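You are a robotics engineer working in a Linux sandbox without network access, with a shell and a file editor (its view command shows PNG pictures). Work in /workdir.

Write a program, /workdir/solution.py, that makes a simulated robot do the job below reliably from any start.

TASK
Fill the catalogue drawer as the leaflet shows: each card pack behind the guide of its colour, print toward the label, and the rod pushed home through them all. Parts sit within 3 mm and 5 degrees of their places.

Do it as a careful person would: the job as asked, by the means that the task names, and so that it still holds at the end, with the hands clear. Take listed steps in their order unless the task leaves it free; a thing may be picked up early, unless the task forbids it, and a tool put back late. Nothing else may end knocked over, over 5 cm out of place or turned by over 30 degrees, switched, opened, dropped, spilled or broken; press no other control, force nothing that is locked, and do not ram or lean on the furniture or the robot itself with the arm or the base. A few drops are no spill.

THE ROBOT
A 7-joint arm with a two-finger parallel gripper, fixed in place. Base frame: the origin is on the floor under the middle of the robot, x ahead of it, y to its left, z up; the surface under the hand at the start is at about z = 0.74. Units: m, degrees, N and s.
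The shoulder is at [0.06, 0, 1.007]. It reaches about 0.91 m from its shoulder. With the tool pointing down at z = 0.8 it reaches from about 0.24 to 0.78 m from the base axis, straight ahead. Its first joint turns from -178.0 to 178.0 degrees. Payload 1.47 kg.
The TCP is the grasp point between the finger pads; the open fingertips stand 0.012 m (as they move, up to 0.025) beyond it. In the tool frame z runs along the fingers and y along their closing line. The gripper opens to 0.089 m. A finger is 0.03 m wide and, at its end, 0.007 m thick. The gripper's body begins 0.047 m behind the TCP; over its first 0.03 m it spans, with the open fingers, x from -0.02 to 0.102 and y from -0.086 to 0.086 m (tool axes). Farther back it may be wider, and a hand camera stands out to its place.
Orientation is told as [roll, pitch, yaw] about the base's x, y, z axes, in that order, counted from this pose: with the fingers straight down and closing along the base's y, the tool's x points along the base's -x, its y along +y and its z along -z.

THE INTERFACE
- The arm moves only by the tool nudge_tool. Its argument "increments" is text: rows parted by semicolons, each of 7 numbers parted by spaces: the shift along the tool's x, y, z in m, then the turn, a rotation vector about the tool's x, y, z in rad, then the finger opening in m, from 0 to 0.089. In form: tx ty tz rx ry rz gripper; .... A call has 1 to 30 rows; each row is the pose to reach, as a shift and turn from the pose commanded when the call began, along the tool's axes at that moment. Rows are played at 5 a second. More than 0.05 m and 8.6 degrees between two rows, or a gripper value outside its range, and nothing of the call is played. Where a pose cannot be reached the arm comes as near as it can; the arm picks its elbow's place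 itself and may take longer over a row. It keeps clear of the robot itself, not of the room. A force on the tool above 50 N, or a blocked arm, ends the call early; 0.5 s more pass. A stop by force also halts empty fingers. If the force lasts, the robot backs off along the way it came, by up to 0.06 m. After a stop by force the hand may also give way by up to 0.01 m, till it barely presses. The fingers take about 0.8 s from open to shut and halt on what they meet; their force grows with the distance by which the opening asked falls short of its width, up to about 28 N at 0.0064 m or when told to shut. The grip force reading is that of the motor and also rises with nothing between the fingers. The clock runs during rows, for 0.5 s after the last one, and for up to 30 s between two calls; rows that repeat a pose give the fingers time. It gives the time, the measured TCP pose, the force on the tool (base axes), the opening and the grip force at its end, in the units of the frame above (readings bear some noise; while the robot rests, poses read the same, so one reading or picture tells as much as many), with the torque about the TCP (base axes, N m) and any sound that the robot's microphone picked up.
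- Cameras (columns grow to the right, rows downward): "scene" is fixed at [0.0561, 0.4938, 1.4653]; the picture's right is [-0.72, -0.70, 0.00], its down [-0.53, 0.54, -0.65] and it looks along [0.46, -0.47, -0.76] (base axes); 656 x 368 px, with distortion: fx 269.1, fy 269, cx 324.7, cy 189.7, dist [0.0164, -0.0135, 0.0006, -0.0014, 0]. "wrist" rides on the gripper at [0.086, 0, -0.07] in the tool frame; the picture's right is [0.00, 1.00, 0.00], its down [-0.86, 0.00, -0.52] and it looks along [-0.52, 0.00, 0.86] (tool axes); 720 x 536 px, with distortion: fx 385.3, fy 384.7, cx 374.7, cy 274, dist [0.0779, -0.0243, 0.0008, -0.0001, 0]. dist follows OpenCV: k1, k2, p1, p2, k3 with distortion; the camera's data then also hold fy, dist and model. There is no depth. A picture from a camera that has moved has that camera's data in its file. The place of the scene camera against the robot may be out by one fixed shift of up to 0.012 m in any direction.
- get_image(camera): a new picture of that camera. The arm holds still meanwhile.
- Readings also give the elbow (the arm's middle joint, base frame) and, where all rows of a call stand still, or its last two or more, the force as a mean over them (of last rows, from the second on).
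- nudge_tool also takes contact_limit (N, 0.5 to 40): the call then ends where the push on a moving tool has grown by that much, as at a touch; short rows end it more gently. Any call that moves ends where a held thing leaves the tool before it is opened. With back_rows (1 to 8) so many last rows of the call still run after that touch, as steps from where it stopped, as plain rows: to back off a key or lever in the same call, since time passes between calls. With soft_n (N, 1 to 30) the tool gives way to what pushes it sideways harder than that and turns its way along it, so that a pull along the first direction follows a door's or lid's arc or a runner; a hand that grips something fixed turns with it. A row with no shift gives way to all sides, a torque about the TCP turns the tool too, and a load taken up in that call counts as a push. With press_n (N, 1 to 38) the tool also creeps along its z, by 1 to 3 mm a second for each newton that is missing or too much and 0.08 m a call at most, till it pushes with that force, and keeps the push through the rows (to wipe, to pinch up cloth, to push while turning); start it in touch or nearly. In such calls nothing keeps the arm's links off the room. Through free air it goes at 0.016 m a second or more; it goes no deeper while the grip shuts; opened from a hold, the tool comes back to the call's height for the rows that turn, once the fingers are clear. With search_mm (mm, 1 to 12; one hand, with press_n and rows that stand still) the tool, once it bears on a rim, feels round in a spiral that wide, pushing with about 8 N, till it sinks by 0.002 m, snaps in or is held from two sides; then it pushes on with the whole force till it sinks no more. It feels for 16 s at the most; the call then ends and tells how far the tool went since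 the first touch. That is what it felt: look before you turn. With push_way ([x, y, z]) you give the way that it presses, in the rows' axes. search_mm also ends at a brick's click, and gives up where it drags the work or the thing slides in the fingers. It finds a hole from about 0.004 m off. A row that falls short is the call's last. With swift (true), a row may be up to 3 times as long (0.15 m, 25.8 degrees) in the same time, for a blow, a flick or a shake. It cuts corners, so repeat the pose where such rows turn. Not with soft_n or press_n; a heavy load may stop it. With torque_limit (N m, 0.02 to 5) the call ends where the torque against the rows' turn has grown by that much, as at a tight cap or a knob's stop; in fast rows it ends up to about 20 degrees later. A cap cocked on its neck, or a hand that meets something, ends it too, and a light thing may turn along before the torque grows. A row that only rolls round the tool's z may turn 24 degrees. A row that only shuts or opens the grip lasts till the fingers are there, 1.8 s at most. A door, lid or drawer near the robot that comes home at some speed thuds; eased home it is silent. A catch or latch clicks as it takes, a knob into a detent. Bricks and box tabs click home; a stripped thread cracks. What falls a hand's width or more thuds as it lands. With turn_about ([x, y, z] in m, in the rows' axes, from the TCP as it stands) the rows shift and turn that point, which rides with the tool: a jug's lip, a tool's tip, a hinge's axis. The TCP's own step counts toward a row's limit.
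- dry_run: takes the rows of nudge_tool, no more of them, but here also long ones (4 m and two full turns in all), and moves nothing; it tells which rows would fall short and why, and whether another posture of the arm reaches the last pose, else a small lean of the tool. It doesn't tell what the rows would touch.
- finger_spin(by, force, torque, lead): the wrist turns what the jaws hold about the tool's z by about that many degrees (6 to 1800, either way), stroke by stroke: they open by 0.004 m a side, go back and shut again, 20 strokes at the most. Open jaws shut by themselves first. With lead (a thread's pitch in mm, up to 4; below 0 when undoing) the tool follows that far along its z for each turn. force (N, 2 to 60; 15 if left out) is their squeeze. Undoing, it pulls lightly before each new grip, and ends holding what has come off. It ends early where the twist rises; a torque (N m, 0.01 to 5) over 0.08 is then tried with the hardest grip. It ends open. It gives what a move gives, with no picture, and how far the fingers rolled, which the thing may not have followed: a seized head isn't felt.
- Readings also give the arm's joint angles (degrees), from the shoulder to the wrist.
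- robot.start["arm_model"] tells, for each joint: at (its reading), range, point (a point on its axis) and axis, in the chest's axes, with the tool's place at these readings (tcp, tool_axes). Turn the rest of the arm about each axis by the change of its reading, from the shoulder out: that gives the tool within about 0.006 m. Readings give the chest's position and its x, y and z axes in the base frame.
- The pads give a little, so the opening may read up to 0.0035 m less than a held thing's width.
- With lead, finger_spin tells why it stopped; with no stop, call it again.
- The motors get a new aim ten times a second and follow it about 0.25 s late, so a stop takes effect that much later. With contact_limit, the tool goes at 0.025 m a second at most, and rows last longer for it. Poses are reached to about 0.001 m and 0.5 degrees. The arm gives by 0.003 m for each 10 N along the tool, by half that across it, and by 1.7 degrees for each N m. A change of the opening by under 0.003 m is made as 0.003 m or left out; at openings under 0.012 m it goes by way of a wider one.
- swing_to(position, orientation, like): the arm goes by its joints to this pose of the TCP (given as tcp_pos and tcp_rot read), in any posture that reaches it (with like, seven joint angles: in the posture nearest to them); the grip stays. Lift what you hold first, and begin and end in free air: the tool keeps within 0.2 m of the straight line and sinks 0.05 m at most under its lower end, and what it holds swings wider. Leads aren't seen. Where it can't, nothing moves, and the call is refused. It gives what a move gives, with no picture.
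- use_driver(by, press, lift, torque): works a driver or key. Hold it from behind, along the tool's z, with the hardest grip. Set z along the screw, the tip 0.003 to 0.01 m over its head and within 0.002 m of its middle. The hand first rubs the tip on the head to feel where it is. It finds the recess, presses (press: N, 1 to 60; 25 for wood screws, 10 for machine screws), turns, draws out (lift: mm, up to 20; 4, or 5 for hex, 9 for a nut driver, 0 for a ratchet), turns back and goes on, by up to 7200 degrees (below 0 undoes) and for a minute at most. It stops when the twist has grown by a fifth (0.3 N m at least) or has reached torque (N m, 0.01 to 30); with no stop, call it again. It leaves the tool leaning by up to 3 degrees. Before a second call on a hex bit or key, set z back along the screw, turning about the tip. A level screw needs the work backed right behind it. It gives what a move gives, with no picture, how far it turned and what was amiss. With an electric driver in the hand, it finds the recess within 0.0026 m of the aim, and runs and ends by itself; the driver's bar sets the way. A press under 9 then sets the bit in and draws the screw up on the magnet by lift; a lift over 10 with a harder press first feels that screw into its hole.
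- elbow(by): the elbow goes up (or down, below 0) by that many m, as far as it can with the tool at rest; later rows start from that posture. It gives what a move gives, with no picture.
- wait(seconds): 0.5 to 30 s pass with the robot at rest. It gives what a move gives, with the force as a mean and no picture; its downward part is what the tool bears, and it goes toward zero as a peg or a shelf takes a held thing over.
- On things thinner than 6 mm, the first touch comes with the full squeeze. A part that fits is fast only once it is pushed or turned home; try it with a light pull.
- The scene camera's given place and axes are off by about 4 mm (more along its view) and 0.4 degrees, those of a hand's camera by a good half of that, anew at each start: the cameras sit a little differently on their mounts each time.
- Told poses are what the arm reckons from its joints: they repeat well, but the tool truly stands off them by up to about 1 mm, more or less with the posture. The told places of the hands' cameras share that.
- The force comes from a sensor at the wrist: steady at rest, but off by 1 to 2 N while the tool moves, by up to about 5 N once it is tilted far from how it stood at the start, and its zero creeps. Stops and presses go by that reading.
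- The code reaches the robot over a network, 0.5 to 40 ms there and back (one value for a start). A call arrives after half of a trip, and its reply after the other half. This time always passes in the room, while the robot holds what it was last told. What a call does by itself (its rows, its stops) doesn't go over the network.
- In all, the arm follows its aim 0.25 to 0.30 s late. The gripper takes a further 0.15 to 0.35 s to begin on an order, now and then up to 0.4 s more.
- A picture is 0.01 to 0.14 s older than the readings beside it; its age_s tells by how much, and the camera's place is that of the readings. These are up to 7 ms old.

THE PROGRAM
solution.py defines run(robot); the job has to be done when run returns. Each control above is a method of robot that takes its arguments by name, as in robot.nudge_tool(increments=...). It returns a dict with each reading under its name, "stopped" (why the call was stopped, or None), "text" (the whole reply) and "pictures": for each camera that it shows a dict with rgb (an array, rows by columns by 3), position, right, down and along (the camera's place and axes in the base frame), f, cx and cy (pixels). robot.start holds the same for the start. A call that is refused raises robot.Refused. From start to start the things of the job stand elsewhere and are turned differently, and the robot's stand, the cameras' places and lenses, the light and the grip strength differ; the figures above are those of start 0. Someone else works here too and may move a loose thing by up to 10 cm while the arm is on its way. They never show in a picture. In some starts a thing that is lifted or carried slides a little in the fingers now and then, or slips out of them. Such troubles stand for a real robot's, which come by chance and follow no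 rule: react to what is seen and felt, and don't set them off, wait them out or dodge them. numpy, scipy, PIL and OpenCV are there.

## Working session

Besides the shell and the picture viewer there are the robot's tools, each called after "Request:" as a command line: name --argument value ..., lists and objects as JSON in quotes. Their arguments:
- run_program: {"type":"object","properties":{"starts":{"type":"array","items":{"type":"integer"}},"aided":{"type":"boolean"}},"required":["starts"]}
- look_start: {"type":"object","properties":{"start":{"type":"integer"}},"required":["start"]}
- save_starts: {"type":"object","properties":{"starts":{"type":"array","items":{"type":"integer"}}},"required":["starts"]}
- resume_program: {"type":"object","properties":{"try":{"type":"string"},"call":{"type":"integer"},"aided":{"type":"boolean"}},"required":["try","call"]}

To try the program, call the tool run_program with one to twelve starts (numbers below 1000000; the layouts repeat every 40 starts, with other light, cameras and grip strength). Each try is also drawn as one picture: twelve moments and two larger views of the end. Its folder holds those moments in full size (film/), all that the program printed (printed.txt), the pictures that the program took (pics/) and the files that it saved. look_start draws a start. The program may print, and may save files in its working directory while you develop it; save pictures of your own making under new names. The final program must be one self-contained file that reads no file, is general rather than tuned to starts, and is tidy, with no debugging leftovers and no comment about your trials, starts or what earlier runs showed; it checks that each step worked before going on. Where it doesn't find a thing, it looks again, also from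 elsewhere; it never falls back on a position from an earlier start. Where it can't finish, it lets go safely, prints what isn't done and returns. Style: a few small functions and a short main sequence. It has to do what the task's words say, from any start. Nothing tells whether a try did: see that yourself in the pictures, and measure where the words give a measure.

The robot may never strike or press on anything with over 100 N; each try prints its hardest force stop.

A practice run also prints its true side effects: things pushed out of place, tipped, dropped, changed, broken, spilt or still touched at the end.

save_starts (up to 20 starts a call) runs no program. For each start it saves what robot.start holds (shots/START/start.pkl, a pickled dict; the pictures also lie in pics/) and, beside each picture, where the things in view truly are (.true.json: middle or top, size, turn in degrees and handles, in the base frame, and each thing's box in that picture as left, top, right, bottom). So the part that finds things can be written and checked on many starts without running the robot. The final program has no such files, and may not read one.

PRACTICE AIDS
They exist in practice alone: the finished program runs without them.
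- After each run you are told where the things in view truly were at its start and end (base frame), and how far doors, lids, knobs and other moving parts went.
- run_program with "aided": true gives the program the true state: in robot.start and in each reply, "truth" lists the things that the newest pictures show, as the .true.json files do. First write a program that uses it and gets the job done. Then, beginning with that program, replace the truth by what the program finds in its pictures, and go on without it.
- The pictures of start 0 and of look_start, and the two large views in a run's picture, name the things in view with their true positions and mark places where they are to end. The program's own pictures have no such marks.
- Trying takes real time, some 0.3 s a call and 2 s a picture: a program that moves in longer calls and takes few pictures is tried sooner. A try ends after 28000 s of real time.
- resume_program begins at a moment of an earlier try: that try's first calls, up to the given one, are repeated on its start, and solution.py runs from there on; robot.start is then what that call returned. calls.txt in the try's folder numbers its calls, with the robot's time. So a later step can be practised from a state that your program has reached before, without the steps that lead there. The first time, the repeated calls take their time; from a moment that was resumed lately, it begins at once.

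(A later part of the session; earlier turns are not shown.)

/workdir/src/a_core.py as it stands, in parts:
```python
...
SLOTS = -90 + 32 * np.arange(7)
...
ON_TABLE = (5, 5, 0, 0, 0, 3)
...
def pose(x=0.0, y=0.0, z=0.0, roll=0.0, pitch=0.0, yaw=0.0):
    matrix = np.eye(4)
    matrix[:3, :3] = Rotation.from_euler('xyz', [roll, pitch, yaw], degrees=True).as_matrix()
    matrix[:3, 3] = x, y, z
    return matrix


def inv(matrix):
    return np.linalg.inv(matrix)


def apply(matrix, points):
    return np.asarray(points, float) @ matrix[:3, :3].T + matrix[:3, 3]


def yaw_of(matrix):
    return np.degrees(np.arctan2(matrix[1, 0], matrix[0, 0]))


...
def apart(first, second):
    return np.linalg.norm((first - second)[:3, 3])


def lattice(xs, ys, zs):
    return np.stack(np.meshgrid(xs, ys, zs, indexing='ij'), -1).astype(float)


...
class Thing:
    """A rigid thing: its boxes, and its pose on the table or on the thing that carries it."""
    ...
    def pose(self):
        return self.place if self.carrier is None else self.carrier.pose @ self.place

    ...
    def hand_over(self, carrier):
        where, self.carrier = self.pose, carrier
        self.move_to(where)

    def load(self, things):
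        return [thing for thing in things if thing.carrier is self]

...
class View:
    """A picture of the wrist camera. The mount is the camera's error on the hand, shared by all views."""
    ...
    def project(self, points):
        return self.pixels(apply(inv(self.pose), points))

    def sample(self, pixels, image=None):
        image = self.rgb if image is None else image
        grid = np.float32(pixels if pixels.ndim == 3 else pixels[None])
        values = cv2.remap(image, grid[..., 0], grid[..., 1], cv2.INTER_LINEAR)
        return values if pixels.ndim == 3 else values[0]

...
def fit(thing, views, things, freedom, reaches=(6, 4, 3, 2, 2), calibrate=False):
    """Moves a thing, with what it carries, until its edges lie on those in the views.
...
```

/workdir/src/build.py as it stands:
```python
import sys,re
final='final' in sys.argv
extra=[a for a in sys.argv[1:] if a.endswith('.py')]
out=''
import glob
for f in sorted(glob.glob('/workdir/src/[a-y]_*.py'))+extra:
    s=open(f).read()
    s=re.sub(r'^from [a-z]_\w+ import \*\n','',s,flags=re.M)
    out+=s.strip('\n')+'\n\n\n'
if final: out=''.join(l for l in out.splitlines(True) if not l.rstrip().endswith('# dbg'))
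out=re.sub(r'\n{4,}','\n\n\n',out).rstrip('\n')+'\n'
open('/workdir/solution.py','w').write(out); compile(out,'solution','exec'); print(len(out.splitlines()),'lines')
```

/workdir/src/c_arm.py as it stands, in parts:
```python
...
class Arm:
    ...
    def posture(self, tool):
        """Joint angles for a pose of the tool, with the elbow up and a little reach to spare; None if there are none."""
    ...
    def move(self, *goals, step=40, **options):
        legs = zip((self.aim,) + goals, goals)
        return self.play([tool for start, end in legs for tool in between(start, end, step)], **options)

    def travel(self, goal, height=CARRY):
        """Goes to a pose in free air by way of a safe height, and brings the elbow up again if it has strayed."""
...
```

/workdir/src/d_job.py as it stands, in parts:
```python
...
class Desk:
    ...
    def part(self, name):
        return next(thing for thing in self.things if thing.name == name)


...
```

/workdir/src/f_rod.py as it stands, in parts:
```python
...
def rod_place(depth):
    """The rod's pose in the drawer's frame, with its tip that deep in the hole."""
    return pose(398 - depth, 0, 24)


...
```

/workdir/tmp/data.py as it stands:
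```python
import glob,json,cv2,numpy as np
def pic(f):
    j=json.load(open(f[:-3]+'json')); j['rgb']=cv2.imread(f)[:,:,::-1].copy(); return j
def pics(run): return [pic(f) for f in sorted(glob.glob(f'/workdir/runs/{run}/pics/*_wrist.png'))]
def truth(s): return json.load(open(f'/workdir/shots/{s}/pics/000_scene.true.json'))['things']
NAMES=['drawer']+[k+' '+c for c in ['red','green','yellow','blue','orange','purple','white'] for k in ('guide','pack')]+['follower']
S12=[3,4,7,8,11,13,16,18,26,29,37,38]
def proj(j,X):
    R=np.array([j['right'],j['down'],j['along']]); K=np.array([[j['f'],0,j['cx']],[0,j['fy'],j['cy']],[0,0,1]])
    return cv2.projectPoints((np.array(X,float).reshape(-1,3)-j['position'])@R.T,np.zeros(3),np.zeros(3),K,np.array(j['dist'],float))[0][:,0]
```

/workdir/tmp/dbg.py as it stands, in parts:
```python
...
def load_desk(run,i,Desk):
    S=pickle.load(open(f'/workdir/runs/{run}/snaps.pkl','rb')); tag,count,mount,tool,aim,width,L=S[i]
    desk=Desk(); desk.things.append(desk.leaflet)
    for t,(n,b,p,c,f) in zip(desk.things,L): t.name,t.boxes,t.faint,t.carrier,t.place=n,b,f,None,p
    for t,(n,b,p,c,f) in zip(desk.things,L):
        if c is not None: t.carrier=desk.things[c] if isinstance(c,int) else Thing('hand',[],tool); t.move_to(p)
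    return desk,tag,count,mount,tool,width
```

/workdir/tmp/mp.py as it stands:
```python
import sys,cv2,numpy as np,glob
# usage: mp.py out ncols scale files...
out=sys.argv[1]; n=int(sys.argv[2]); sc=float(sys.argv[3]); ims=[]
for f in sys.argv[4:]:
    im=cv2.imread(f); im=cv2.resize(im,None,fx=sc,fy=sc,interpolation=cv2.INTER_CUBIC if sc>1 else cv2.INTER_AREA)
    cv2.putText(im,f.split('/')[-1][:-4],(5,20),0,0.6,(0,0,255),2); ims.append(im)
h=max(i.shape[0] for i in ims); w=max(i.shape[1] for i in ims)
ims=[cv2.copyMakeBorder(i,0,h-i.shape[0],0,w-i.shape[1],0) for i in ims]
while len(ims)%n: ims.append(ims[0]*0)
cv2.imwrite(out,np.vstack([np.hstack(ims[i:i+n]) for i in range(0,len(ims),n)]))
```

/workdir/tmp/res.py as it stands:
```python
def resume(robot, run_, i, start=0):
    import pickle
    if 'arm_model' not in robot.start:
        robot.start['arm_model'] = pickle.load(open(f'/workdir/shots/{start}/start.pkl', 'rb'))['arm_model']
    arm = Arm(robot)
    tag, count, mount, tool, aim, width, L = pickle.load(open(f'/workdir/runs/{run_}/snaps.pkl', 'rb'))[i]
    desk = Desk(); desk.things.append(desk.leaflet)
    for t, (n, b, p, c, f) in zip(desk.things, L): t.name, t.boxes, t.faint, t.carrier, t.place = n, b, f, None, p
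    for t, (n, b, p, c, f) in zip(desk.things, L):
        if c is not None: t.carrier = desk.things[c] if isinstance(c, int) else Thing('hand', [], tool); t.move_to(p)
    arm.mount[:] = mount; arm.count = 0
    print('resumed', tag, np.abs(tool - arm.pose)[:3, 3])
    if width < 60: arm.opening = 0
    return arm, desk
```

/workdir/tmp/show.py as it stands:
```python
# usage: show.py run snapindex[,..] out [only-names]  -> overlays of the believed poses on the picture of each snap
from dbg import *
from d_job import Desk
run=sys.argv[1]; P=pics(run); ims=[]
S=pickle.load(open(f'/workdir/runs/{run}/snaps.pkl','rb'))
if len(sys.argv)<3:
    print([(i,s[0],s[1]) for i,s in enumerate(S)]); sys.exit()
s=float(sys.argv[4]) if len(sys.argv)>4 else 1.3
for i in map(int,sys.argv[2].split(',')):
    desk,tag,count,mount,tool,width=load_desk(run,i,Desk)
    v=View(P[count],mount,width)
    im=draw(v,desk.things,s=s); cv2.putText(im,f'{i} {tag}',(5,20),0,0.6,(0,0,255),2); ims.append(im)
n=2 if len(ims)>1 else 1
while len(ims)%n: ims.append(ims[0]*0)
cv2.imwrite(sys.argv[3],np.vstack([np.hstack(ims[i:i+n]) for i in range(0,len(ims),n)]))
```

View /workdir/tmp/o1.png

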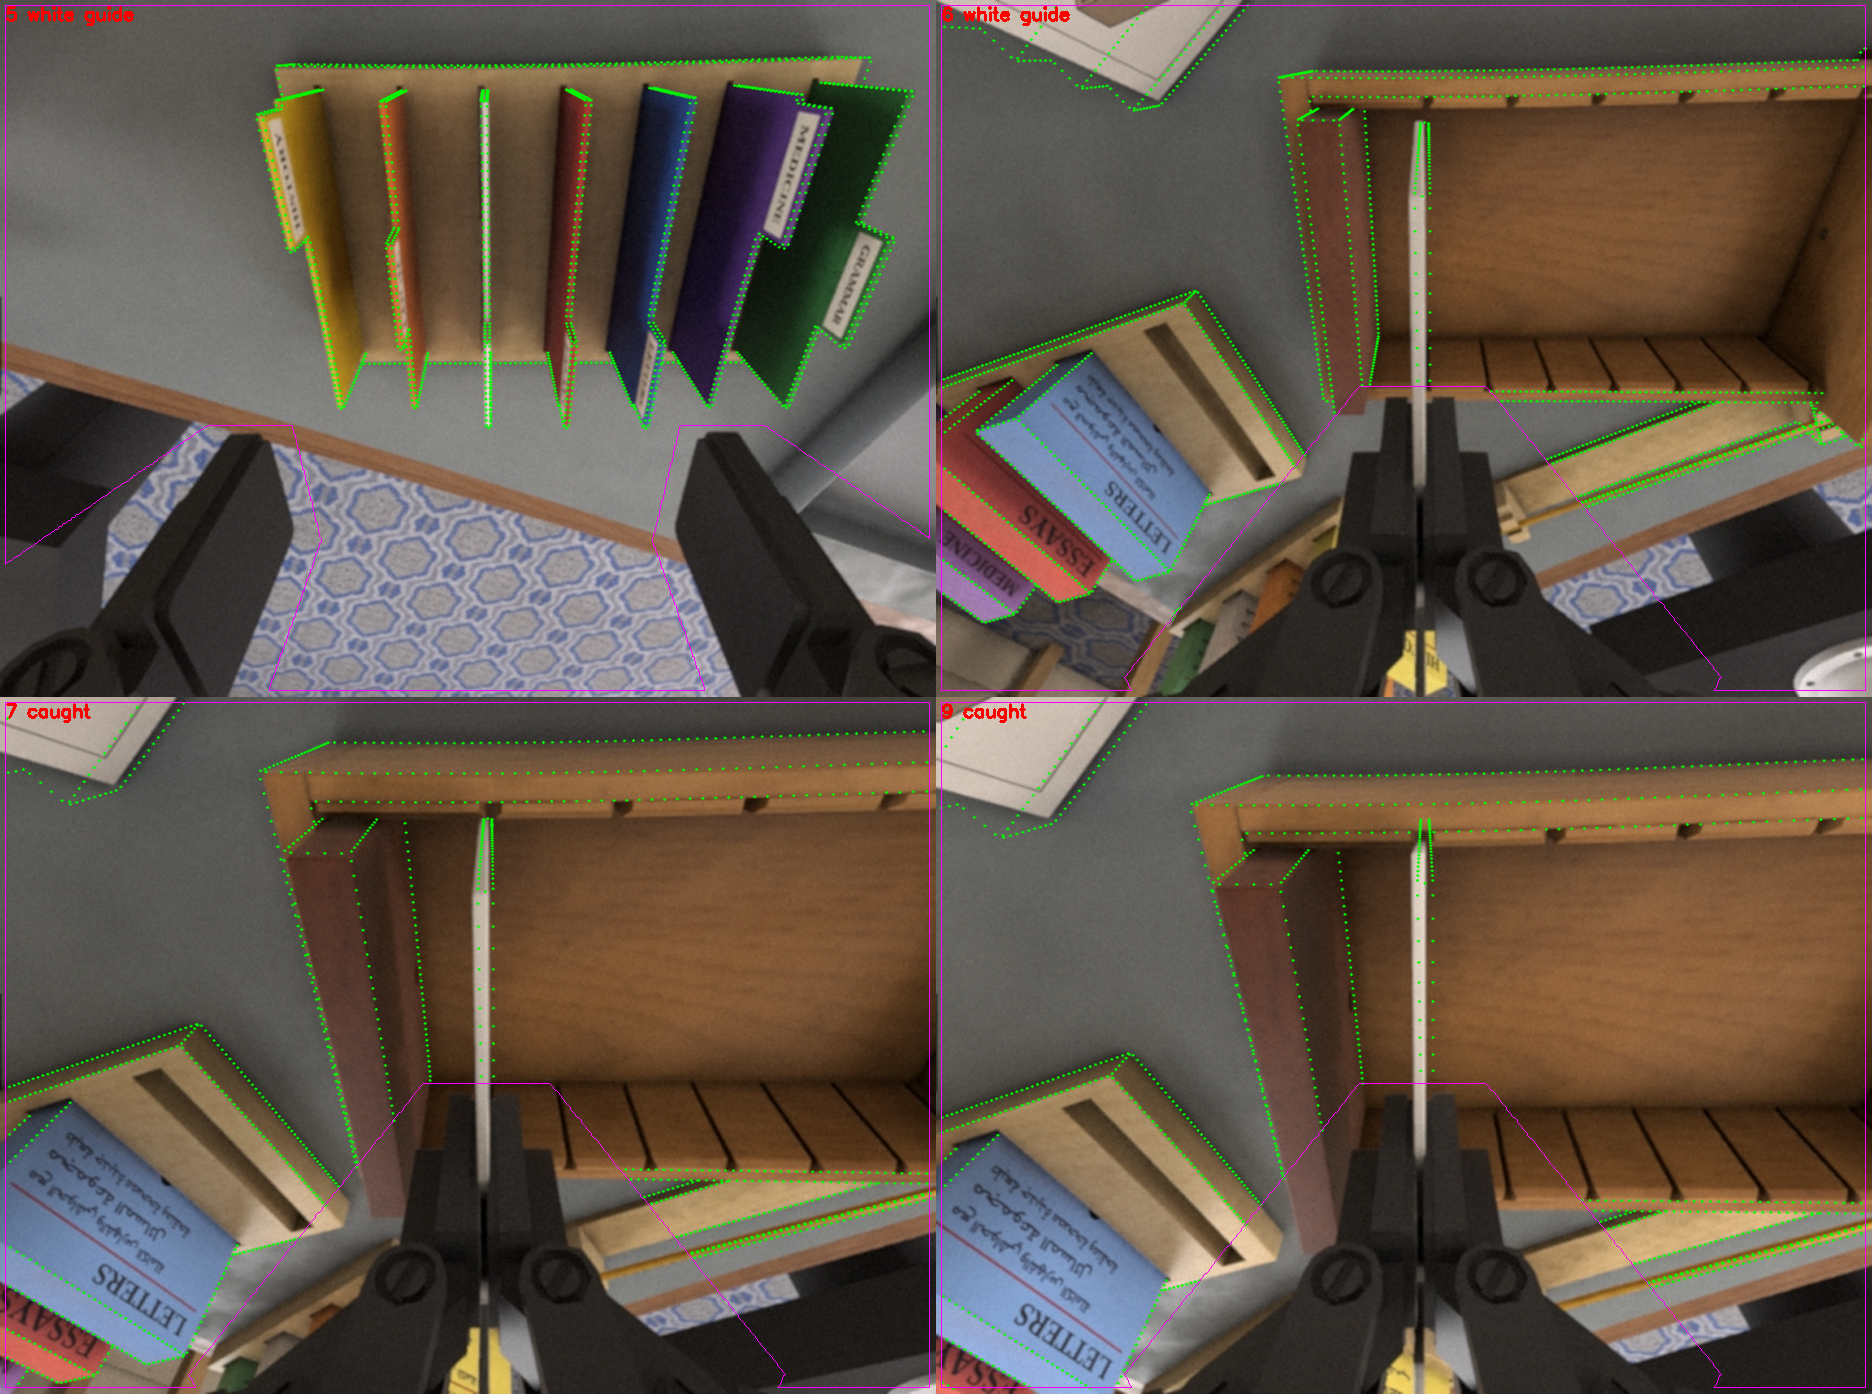

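View /workdir/tmp/o2.png

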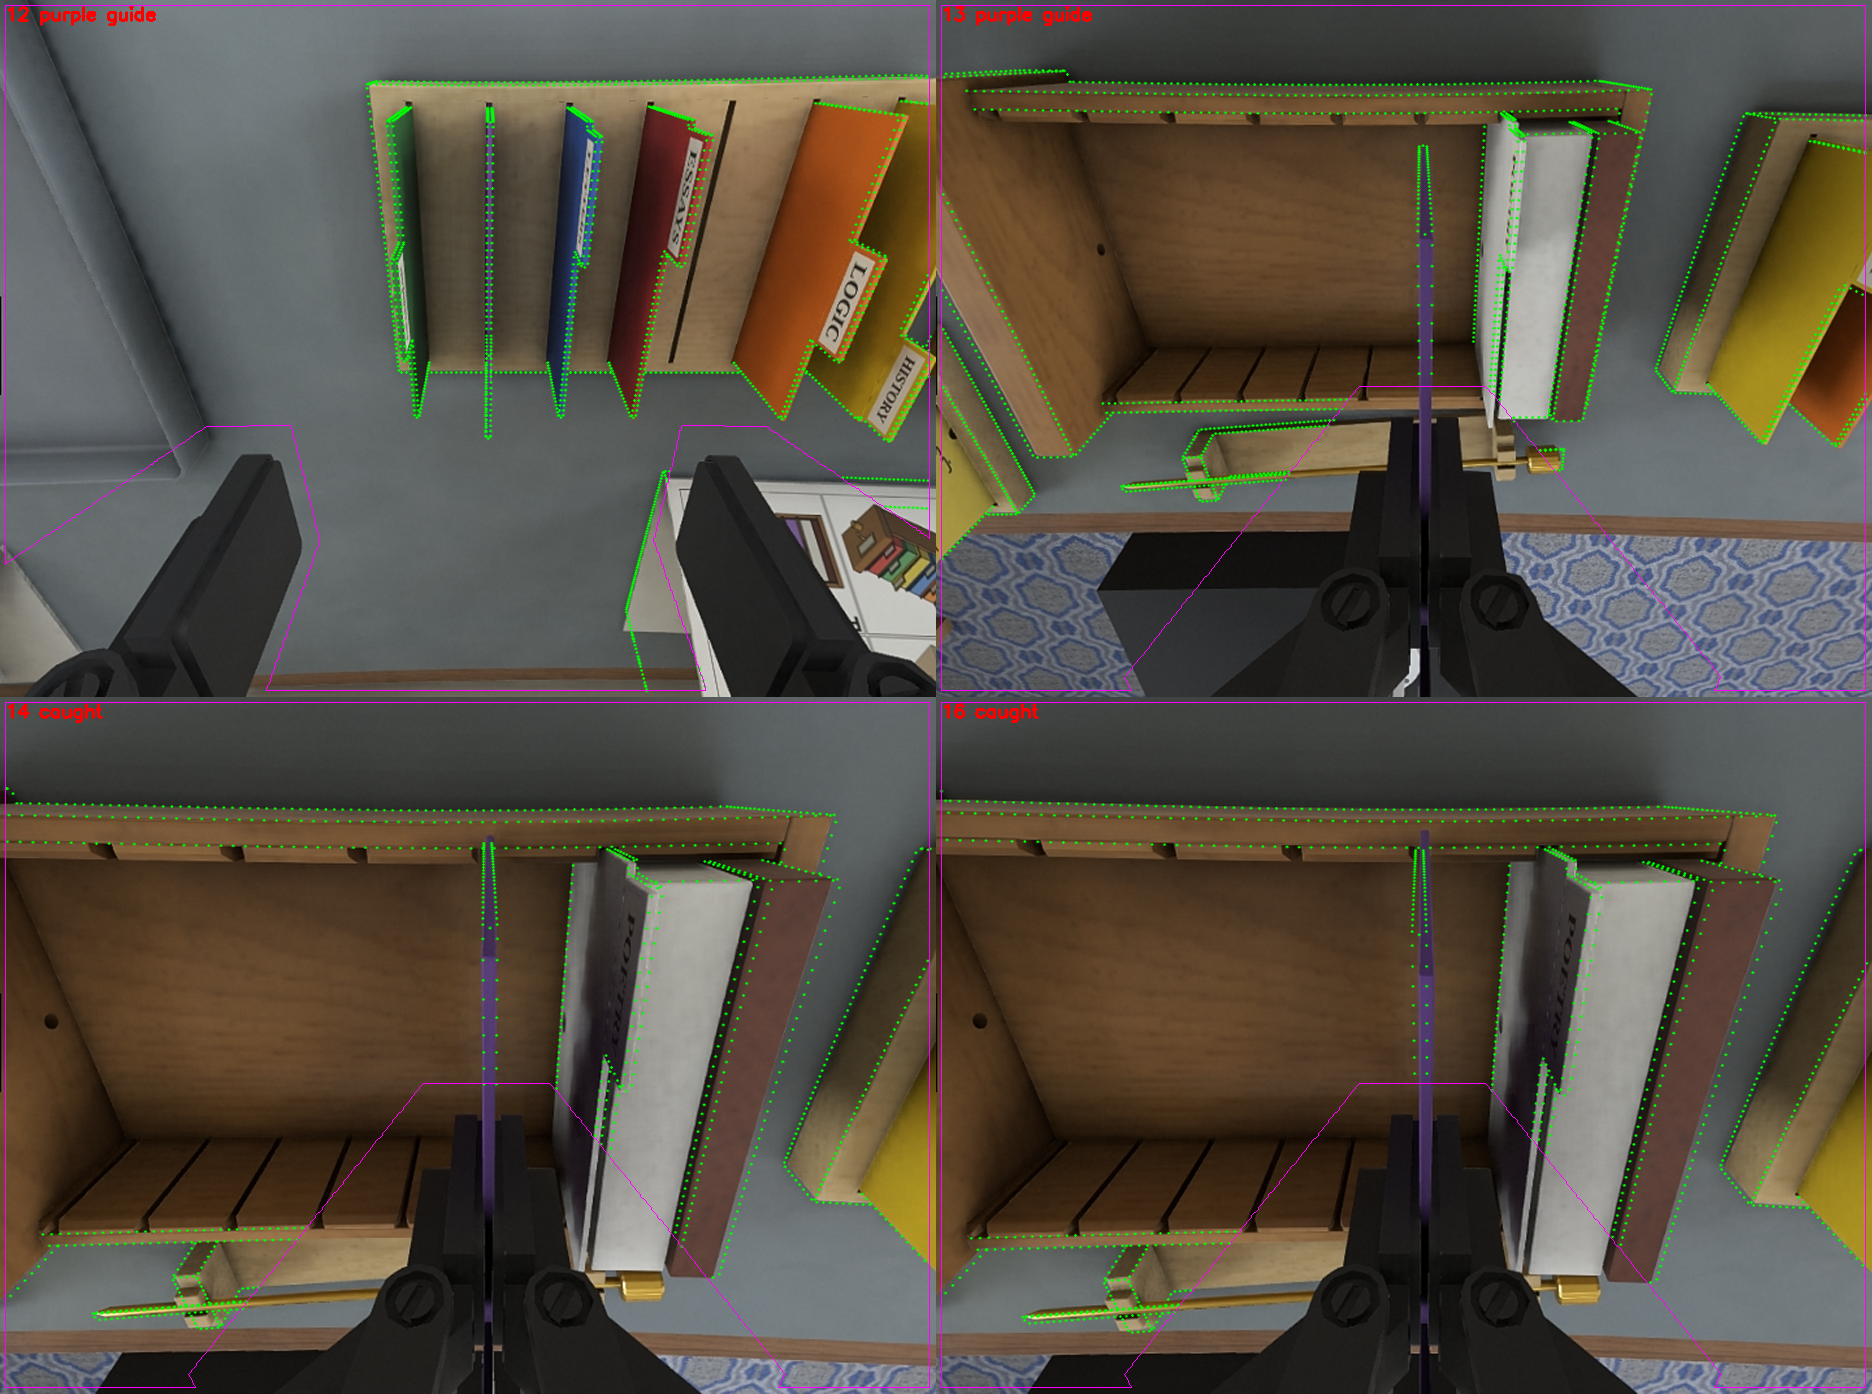

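```bash
cd /workdir/tmp; cat > z1.py <<'EOF'
from dbg import *
from d_job import Desk
P=pics('018_start109'); a=P[29]['rgb'][:,:,::-1]; b=P[28]['rgb'][:,:,::-1]
g=lambda im: (255*(im/255.)**0.6).astype(np.uint8)
c1=cv2.resize(g(a[85:145,150:450]),None,fx=5,fy=5,interpolation=cv2.INTER_CUBIC)
c2=cv2.resize(g(a[325:435,150:450]),None,fx=5,fy=5,interpolation=cv2.INTER_CUBIC)
cv2.imwrite('o1.png',np.vstack([c1,c2]))
EOF
python z1.py
```

```text
(no output)
```

View /workdir/tmp/o1.png

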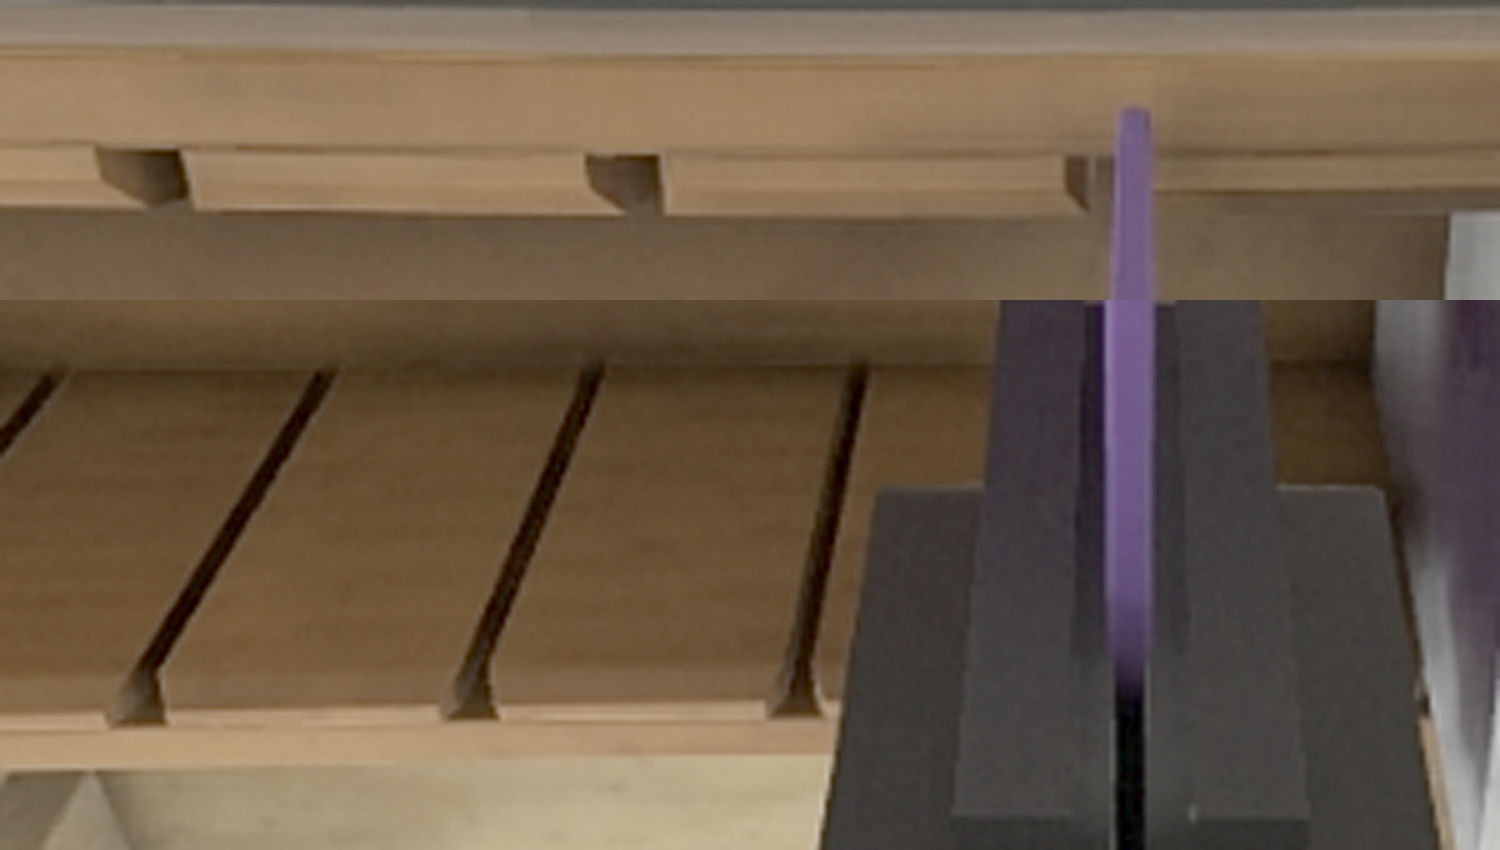

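```bash
cd /workdir/tmp; cat > z2.py <<'EOF'
from dbg import *
from d_job import Desk
import glob,os
MARKS=[(x-1.5,x+1.5,*sorted((63.0*s,63.3*s)),18,54) for x in SLOTS for s in (-1,1)]
for run in sorted(glob.glob('/workdir/runs/01[78]_start*')):
    run=os.path.basename(run)
    if not os.path.exists(f'/workdir/runs/{run}/snaps.pkl'): continue
    P=pics(run); S=pickle.load(open(f'/workdir/runs/{run}/snaps.pkl','rb')); out=[]
    for i,s in enumerate(S):
        held=[t for t in s[6] if t[3]=='hand']
        if not held or 'guide' not in s[0] or len(out)>5: continue
        desk,tag,count,mount,tool,width=load_desk(run,i,Desk); v=View(P[count],mount,width)
        g=desk.part(tag); d=desk.drawer
        q=fit(d,[v],desk.things,ON_TABLE)
        m=Thing('m',MARKS,d.pose); qm=fit(m,[v],desk.things,(3,0,0,0,0,0),(4,3,2,2))
        dx=(inv(d.pose)@m.pose)[0,3]
        believed=g.place.copy()
        # centre between the fingers
        pl=g.place.copy(); n=np.sign(pl[1,0]); pl[1,3]=0
        r=Rotation.align_vectors([[0,n,0]],[pl[:3,0]])[0].as_matrix(); pl[:3,:3]=r@pl[:3,:3]; g.place=pl
        qg=fit(g,[v],desk.things,(2,0,0,0,0,0.7),(8,5,3,2)); e=inv(pl)@g.place; b=inv(pl)@believed
        out.append(f'[{dx:+.1f} {qm:.1f}|{e[0,3]:+.1f} {yaw_of(e):+.1f} {qg:.1f}|{b[0,3]:+.1f}]')
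    print(run[4:],*out)
EOF
python z2.py
```

```text
start44 [-1.6 0.3|-0.4 -0.0 0.5|+1.0] [-0.2 0.4|-0.2 -0.2 0.7|-0.1] [-0.0 0.6|-0.0 -0.0 0.7|-0.2] [-0.0 0.6|-0.0 -0.0 0.6|-0.1] [+0.1 0.8|+0.2 +0.0 0.7|+0.2] [+0.1 0.9|+0.4 +0.1 0.7|+0.1]
start46
start51 [-1.2 0.5|-0.6 -0.1 0.8|+0.3]
start53 [-0.3 0.5|-0.4 +0.0 0.8|+0.8] [+0.3 0.5|-0.2 +0.4 0.8|+0.4] [+0.2 0.6|-0.2 +0.2 0.9|+0.1] [+0.3 0.5|-0.3 +0.2 0.8|+0.1] [+0.5 0.6|-0.0 +0.3 0.8|+0.1] [+0.5 0.6|-0.3 +0.4 0.8|-0.1]
start69 [-1.3 0.3|-0.8 +0.0 0.5|+0.5]
start78 [-1.2 0.4|+0.4 -0.0 0.8|+0.4] [-0.7 0.4|+0.5 +0.1 0.7|+0.3] [-0.2 0.6|+0.4 -0.0 0.8|-0.1] [-0.1 0.5|+0.4 -0.1 0.9|-0.0] [-0.2 0.5|+0.9 +0.1 0.6|+0.6] [+0.0 0.8|+0.2 +0.0 0.8|-0.3]
start106
start109 [-1.0 0.3|+0.6 -0.0 0.7|+0.8] [-0.0 0.4|+0.6 +0.0 0.9|+0.8] [+0.0 0.4|+0.7 -0.1 0.8|+1.2] [+0.2 0.4|+0.7 -0.1 0.7|+1.3] [+0.1 0.5|+0.7 -0.1 0.8|+1.9] [+0.2 0.6|+0.7 -0.1 0.9|+2.1]
start118 [-0.5 0.6|+0.7 -0.1 0.5|+0.6] [-0.1 0.5|+0.5 -0.1 0.8|+0.4]
start119 [-0.8 0.5|+0.5 -0.0 0.9|+0.2] [-0.5 0.5|+0.9 +0.4 0.7|+0.5] [+0.0 0.5|+0.2 +0.1 0.9|-0.4] [+0.2 0.8|+0.2 +0.1 0.8|+0.2] [+0.3 0.8|+0.1 -0.0 0.8|+0.5] [+0.6 0.5|+1.0 +0.4 0.8|-0.3]
start82 [-0.5 0.3|-0.0 +0.0 0.6|+1.4] [-0.3 0.4|+0.1 +0.1 0.8|+1.9] [-0.4 0.4|-0.0 +0.1 0.2|+2.9] [-0.5 0.3|+0.2 +0.1 0.4|+2.3] [-0.6 0.4|+0.1 +0.1 0.4|+2.5] [-0.5 0.4|+0.1 +0.0 0.4|+3.3]
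start84 [-0.9 0.3|-0.1 -0.0 1.0|+1.0] [-1.0 0.4|+0.2 +0.0 0.8|-0.0] [-0.5 0.5|+0.0 -0.0 1.0|+0.2] [-0.4 0.6|+0.2 -0.0 0.9|+0.4] [-0.3 0.8|+0.1 -0.0 0.7|+0.8] [-0.6 0.7|+0.1 -0.1 0.9|+0.5]
start86 [-0.5 0.4|-0.6 +0.1 0.8|+0.9] [-0.7 0.5|-0.6 +0.0 0.8|+0.3] [-0.7 0.4|-0.6 +0.1 0.8|-0.4] [-0.5 0.5|-0.7 -0.0 1.0|+0.3] [-0.5 0.7|-0.7 +0.1 0.8|-0.1]
start96 [-1.0 0.3|-0.2 +0.1 0.9|+1.4] [-1.3 0.4|-0.0 +0.2 0.8|+1.0]
start98 [-1.0 0.5|+0.4 +0.1 0.7|+1.0] [+0.3 0.4|+0.3 +0.0 0.8|+0.0] [+0.1 0.5|+0.3 -0.0 0.7|+0.2] [+0.5 0.6|+0.4 -0.0 0.7|+0.4] [+0.3 0.4|+0.5 -0.0 0.7|+0.5] [+0.3 0.5|+0.6 +0.0 0.7|+0.1]
```

```bash
cd /workdir/tmp; cat > z3.py <<'EOF'
from dbg import *
from d_job import Desk
import glob,os
rows=[]
for run,i in (('018_start84',0),('017_start53',0),('018_start109',0),('018_start98',0)):
    P=pics(run); desk,tag,count,mount,tool,width=load_desk(run,i,Desk); d=desk.drawer
    best=[]
    for k in range(1,count+1):
        v=View(P[k],mount); eye=apply(inv(d.pose),v.pose[:3,3]); c=v.project(apply(d.pose,[[0,0,40]]))[0]
        if 150<c[0]<570 and 100<c[1]<400 and eye[2]<420: best.append((k,eye))
    for k,eye in best[:2]:
        v=View(P[k],mount); s=-np.sign(eye[1]); print(run,k,eye)
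        G=lattice(np.arange(-140,112,.2),63.5*s,np.arange(66,12,-.4))[:,0].transpose(1,0,2)
        im=v.sample(v.project(apply(d.pose,G)),np.float32(v.lens['rgb'][:,:,::-1]))
        im=np.clip(im*150/im.mean(),0,255).astype(np.uint8).copy()
        for x in SLOTS:
            for e in (-1.5,1.5): cv2.line(im,(int((x+e+140)*5),60),(int((x+e+140)*5),80),(0,255,0),1)
        rows.append(im)
cv2.imwrite('o1.png',np.vstack(rows))
EOF
python z3.py
```

```text
018_start84 1 [ 135.6  -192.16  358.55]
018_start84 7 [ 12.39   7.7  359.01]
017_start53 7 [ 12.68   3.09 362.12]
017_start53 8 [-13.43   7.92 362.13]
018_start109 7 [-15.85 -12.14 361.37]
018_start109 8 [ 17.52 -11.81 361.46]
018_start98 7 [ -8.4  -15.58 353.87]
018_start98 8 [ 14.86 -10.2  354.28]
```

View /workdir/tmp/o1.png

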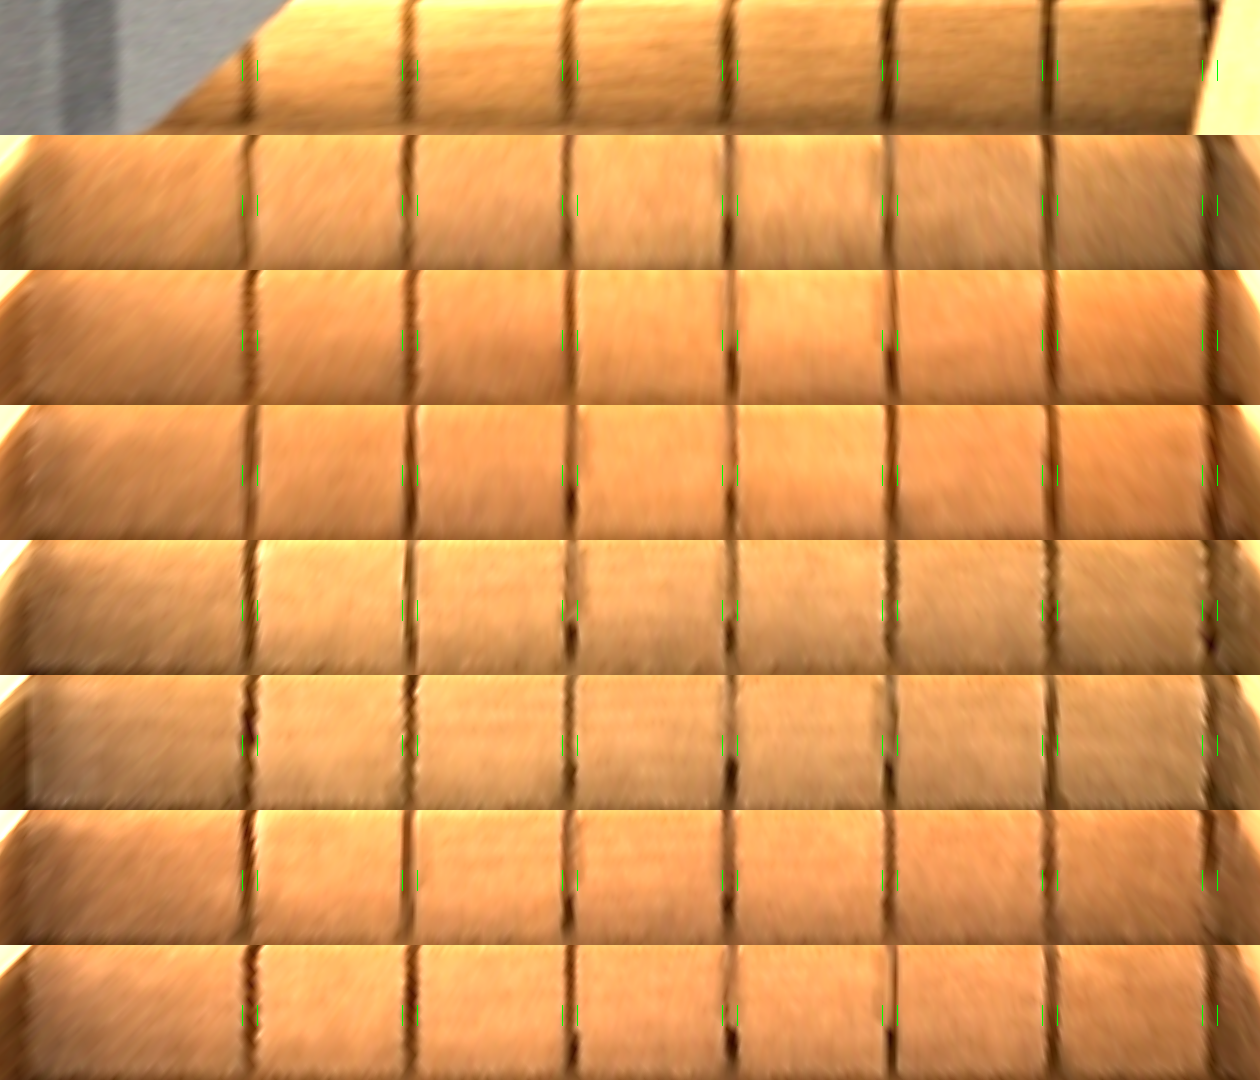

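```bash
cd /workdir/tmp; grep -h colours ../runs/01[78]*/log.txt | cut -c1-16 | tr '\n' ' '; grep colours ../runs/018_start91/log.txt; ls ../runs/018_start91/pics/*wrist.png | tail -8; python mp.py o1.png 3 0.6 $(ls ../runs/018_start91/pics/*wrist.png | sed -n '2p;4p;8p;9p;10p;14p') 
```

```text
colours 0.085695 colours 0.170909 colours 0.155255 colours 0.073022 colours 0.091641 colours 0.190476 colours 0.134929 colours 0.367148 colours 0.368970 colours 0.131983 colours 0.095307 colours 0.3671485656946758 ['rod', 'green guide', 'purple guide', 'blue guide', 'red guide', 'white guide', 'orange guide', 'yellow guide', 'follower', 'blue pack', 'red pack', 'purple pack', 'yellow pack', 'orange pack', 'white pack', 'green pack']
colours 0.36897025748564966 ['rod', 'green guide', 'purple guide', 'blue guide', 'red guide', 'white guide', 'orange guide', 'yellow guide', 'yellow pack', 'orange pack', 'white pack', 'green pack', 'follower', 'blue pack', 'red pack', 'purple pack']
../runs/018_start91/pics/146_wrist.png
../runs/018_start91/pics/151_wrist.png
../runs/018_start91/pics/154_wrist.png
../runs/018_start91/pics/158_wrist.png
../runs/018_start91/pics/162_wrist.png
../runs/018_start91/pics/167_wrist.png
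../runs/018_start91/pics/171_wrist.png
../runs/018_start91/pics/176_wrist.png
```

View /workdir/tmp/o1.png

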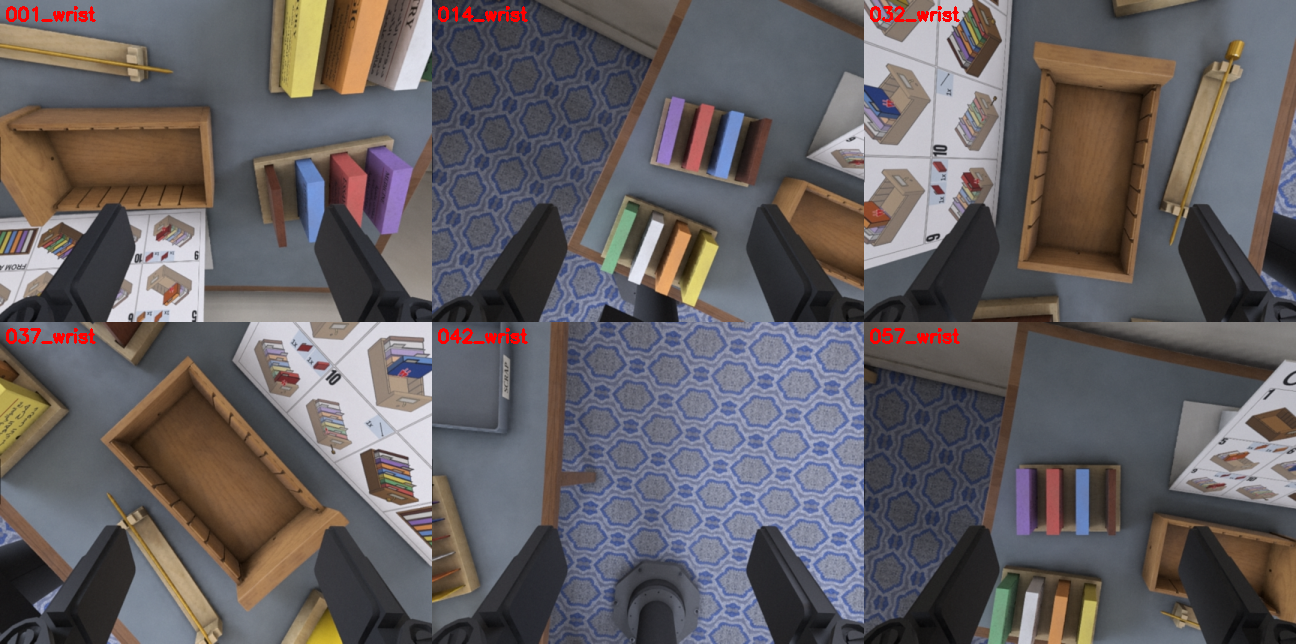

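```bash
cd /workdir/tmp; tail -22 ../runs/018_start119/calls.txt | cut -c1-150; grep -n "drawer move\|AGAIN" ../runs/018_start119/log.txt; python show.py 018_start119 | tr ')' '\n' | tail -6; python mp.py o1.png 2 0.9 $(ls ../runs/018_start119/pics/*wrist.png | tail -4)
```

```text
375 583.3 s nudge_tool
376 584.1 s nudge_tool
377 584.1 s get_image
378 586.5 s nudge_tool
379 587.2 s nudge_tool
380 589.5 s nudge_tool
381 591.5 s nudge_tool
382 593.6 s nudge_tool
383 593.6 s get_image
384 595.0 s nudge_tool
385 597.9 s nudge_tool
386 598.6 s nudge_tool
387 598.6 s get_image
388 600.8 s nudge_tool
389 603.3 s nudge_tool
390 605.3 s nudge_tool
391 608.6 s nudge_tool
392 614.3 s nudge_tool
393 614.3 s get_image
394 614.3 s get_image
395 614.4 s get_image
396 616.9 s nudge_tool
11:drawer move 0 30 22 0
13:AGAIN drawer 0.78 [0.6 0.5] 0.3
, (50, 'red pack', 66
, (51, 'rod', 67
, (52, 'rod gripped', 68
, (53, 'rod over', 69
, (54, 'failed', 70
]
```

View /workdir/tmp/o1.png

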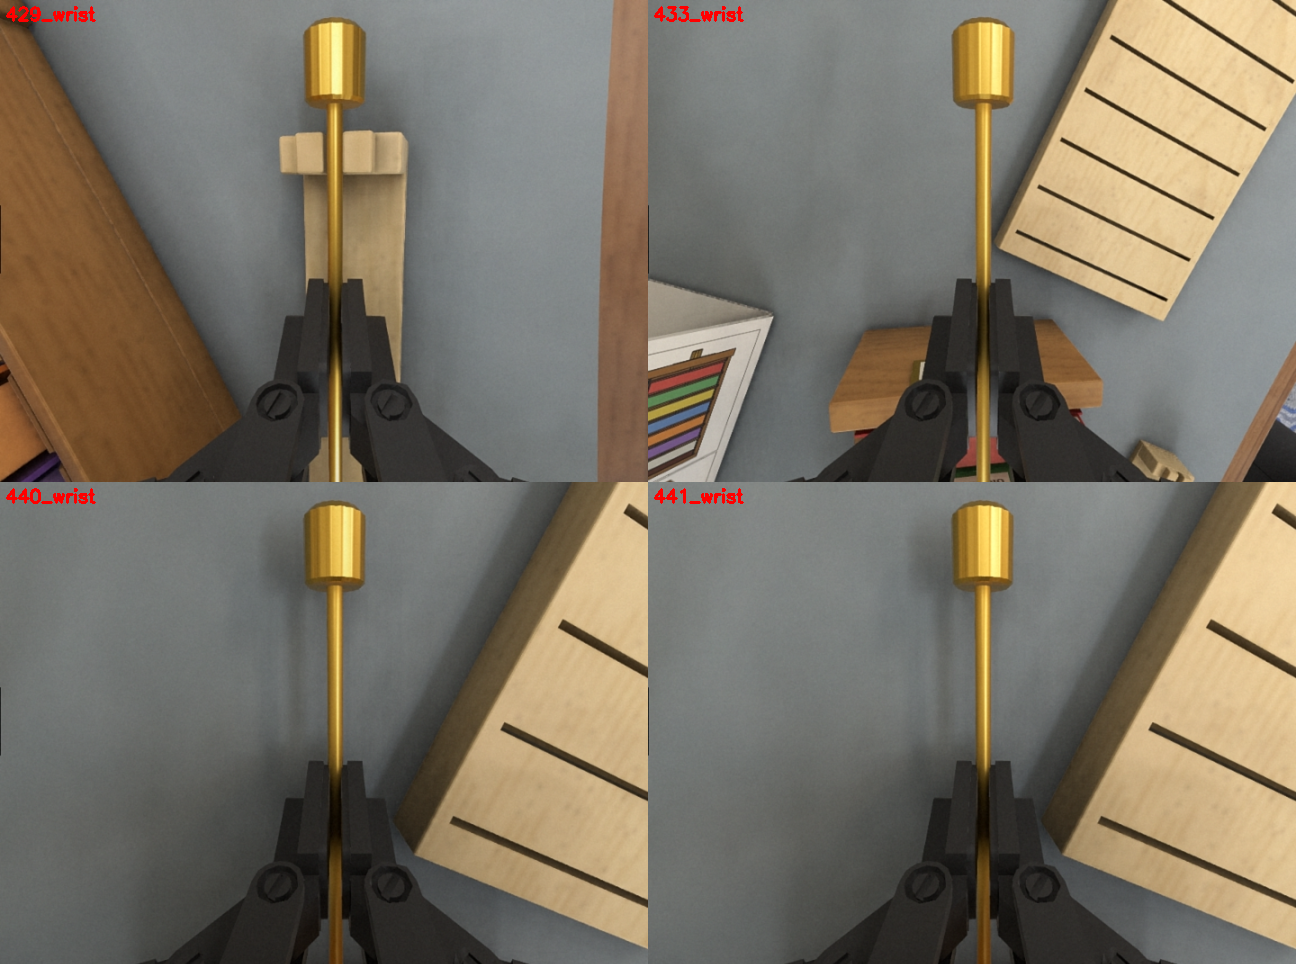

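```bash
cd /workdir; cat > tmp/x1.py <<'EOF'
def run(robot):
    arm, desk = resume(robot, '018_start119', 52, 39)
    arm.opening = 0; arm.held = 4.8
    rod = desk.rod; rod.hand_over(arm); turn = -15
    print(arm.model['range'].tolist())
    def at(depth, z=0.0):
        return desk.drawer.pose @ pose(z=z) @ rod_place(depth) @ pose(roll=turn) @ inv(rod.place)
    def rep(tag, goal):
        print(tag, arm.state['joint angles'], arm.posture(goal), (goal - arm.pose)[:3, 3], arm.state['force'], arm.state['ft_torque'], arm.state['text'][:160].replace('\n', ' ') if apart(goal, arm.pose) > 3 else '')
    arm.move(pose(z=30) @ arm.aim, step=8)
    arm.travel(at(130, 140)); rep('over', at(130, 140))
    arm.move(at(-25, 110), step=25); rep('front', at(-25, 110))
    arm.move(at(-25), step=12); rep('down', at(-25))
    arm.move(at(-25), step=12); rep('down', at(-25))
    arm.move(at(-8), step=4); rep('-8', at(-8))
    for d in (20, 50, 80, 100, 120, 130):
        ok = arm.move(at(d), step=4, contact_limit=6)
        e = inv(desk.drawer.pose @ rod_place(d)) @ rod.pose
        print(d, ok, e[:3, 3], Rotation.from_matrix(e[:3, :3]).as_euler('xyz', True), desk.drawer.pose[:3, :3].T @ arm.state['force'], 100 * desk.drawer.pose[:3, :3].T @ arm.state['ft_torque'])
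EOF
cd src; python build.py ../tmp/res.py ../tmp/x1.py
```

```text
1167 lines
```

Request:
resume_program --try "018_start119" --call 383

```text
start 119: the program ran to its end; ended at 618 s after 13 calls; force stops 0; side effects: cc drawer is still touched; cc rod is still touched; picture: runs/019_start119/film.png
truly, at the start (base frame, m): catalogue drawer middle [0.576, -0.043, 0.787], turned -90.0 degrees; guide card middle [0.574, -0.352, 0.793], turned -94.0 degrees; card pack middle [0.642, 0.324, 0.783], turned -82.0 degrees; guide card middle [0.568, -0.46, 0.793], turned -94.0 degrees; card pack middle [0.44, 0.389, 0.783], turned -86.0 degrees; guide card middle [0.581, -0.244, 0.793], turned -94.0 degrees; card pack middle [0.451, 0.221, 0.783], turned -86.0 degrees; guide card middle [0.572, -0.388, 0.793], turned -94.0 degrees; card pack middle [0.65, 0.268, 0.783], turned -82.0 degrees; guide card middle [0.579, -0.28, 0.793], turned -94.0 degrees; card pack middle [0.447, 0.277, 0.783], turned -86.0 degrees; guide card middle [0.57, -0.424, 0.793], turned -94.0 degrees; card pack middle [0.634, 0.379, 0.783], turned -82.0 degrees; guide card middle [0.577, -0.316, 0.793], turned -94.0 degrees; card pack middle [0.443, 0.333, 0.783], turned -86.0 degrees; follower block middle [0.658, 0.213, 0.785], turned -82.0 degrees
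truly, at the end (base frame, m): catalogue drawer middle [0.607, -0.043, 0.787], turned -68.0 degrees; guide card middle [0.646, -0.137, 0.801], turned -68.0 degrees; card pack middle [0.64, -0.121, 0.791], turned -68.0 degrees; guide card middle [0.634, -0.107, 0.801], turned -68.0 degrees; card pack middle [0.627, -0.093, 0.791], turned -68.0 degrees; guide card middle [0.621, -0.078, 0.801], turned -68.0 degrees; card pack middle [0.615, -0.063, 0.791], turned -68.0 degrees; guide card middle [0.61, -0.048, 0.801], turned -68.0 degrees; card pack middle [0.604, -0.033, 0.791], turned -68.0 degrees; guide card middle [0.598, -0.019, 0.801], turned -68.0 degrees; card pack middle [0.591, -0.004, 0.791], turned -68.0 degrees; guide card middle [0.586, 0.011, 0.801], turned -68.0 degrees; card pack middle [0.58, 0.026, 0.791], turned -68.0 degrees; guide card middle [0.574, 0.041, 0.801], turned -68.0 degrees; card pack middle [0.569, 0.055, 0.791], turned -67.0 degrees; follower block middle [0.56, 0.074, 0.793], turned -68.0 degrees
resumed rod gripped [0.  0.2 0.1]
[[-175.0, 175.0], [-116.0, 118.0], [-175.0, 175.0], [-3.0, 181.0], [-175.0, 175.0], [-95.0, 178.0], [-175.0, 175.0]]
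over [-8.4, 35.3, -6.1, 79.1, -19.5, 61.1, 62.1] [-12.8  37.4   0.   75.8 -23.2  63.   63.6] [ 0.3 -1.  -2. ] [0.7, -0.1, -1.8] [-0.02, 0.11, -0.02] 
front [-19.7, 72.5, -7.2, 19.6, -12.8, 79.4, 46.6] None [  7.8 -18.7  -3.6] [0.5, 0.0, -1.6] [-0.03, 0.09, -0.01] time_s: 601.5 tcp_pos: [0.7341, -0.3407, 0.8911] tcp_rot: [8.0, 19.8, 114.9] force: [0.5, 0.0, -1.6] ft_torque: [-0.03, 0.09, -0.01] width: 0.0048 gripper_force
down [-19.8, 79.3, -12.6, 22.3, -7.5, 69.6, 47.4] None [  2.9  -4.7 -22.8] [0.7, 0.2, -1.8] [-0.07, 0.09, -0.01] time_s: 604.7 tcp_pos: [0.739, -0.3547, 0.8003] tcp_rot: [7.7, 20.1, 114.9] force: [0.7, 0.2, -1.8] ft_torque: [-0.07, 0.09, -0.01] width: 0.0048 gripper_force:
down [-20.0, 80.5, -12.6, 20.6, -7.4, 70.2, 47.3] None [  3.4  -3.5 -19.9] [0.5, 0.1, -1.4] [-0.04, 0.08, 0.0] time_s: 605.5 tcp_pos: [0.7385, -0.3559, 0.7974] tcp_rot: [7.7, 20.1, 114.9] force: [0.5, 0.1, -1.4] ft_torque: [-0.04, 0.08, 0.0] width: 0.0048 gripper_force: 
-8 [-16.5, 73.3, -15.2, 37.7, -6.2, 61.4, 49.1] None [-0.3 -0.1  0.4] [0.5, 0.2, -1.8] [-0.06, 0.1, -0.01] 
20 True [-0.5  2.3 -0.3] [-15.2  -0.2   0.5] [ 0.2 -0.4 -1.7] [-11.5  -1.8  16. ]
50 True [-0.2  2.6 -0.2] [-15.2  -0.2   0.5] [ 0.3 -1.2 -1.8] [-15.6  -1.2  25. ]
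80 True [-0.6  1.9 -0.4] [-15.2  -0.2   0.6] [ 0.5 -1.3 -2.4] [-16.   -7.5  21. ]
100 True [-0.   1.7 -0.7] [-15.2  -0.1   0.5] [ 0.9 -1.9 -1.4] [-13.   -0.1  22. ]
120 False [ 6.7  0.5 -0.8] [-15.4   0.2   0.2] [ 1.2 -2.6 -1.7] [-13.1  12.9  19. ]
130 False [16.3  0.5 -0.7] [-15.2   0.4   0.2] [ 0.9 -1.9 -1.9] [-12.4   4.   15. ]
```

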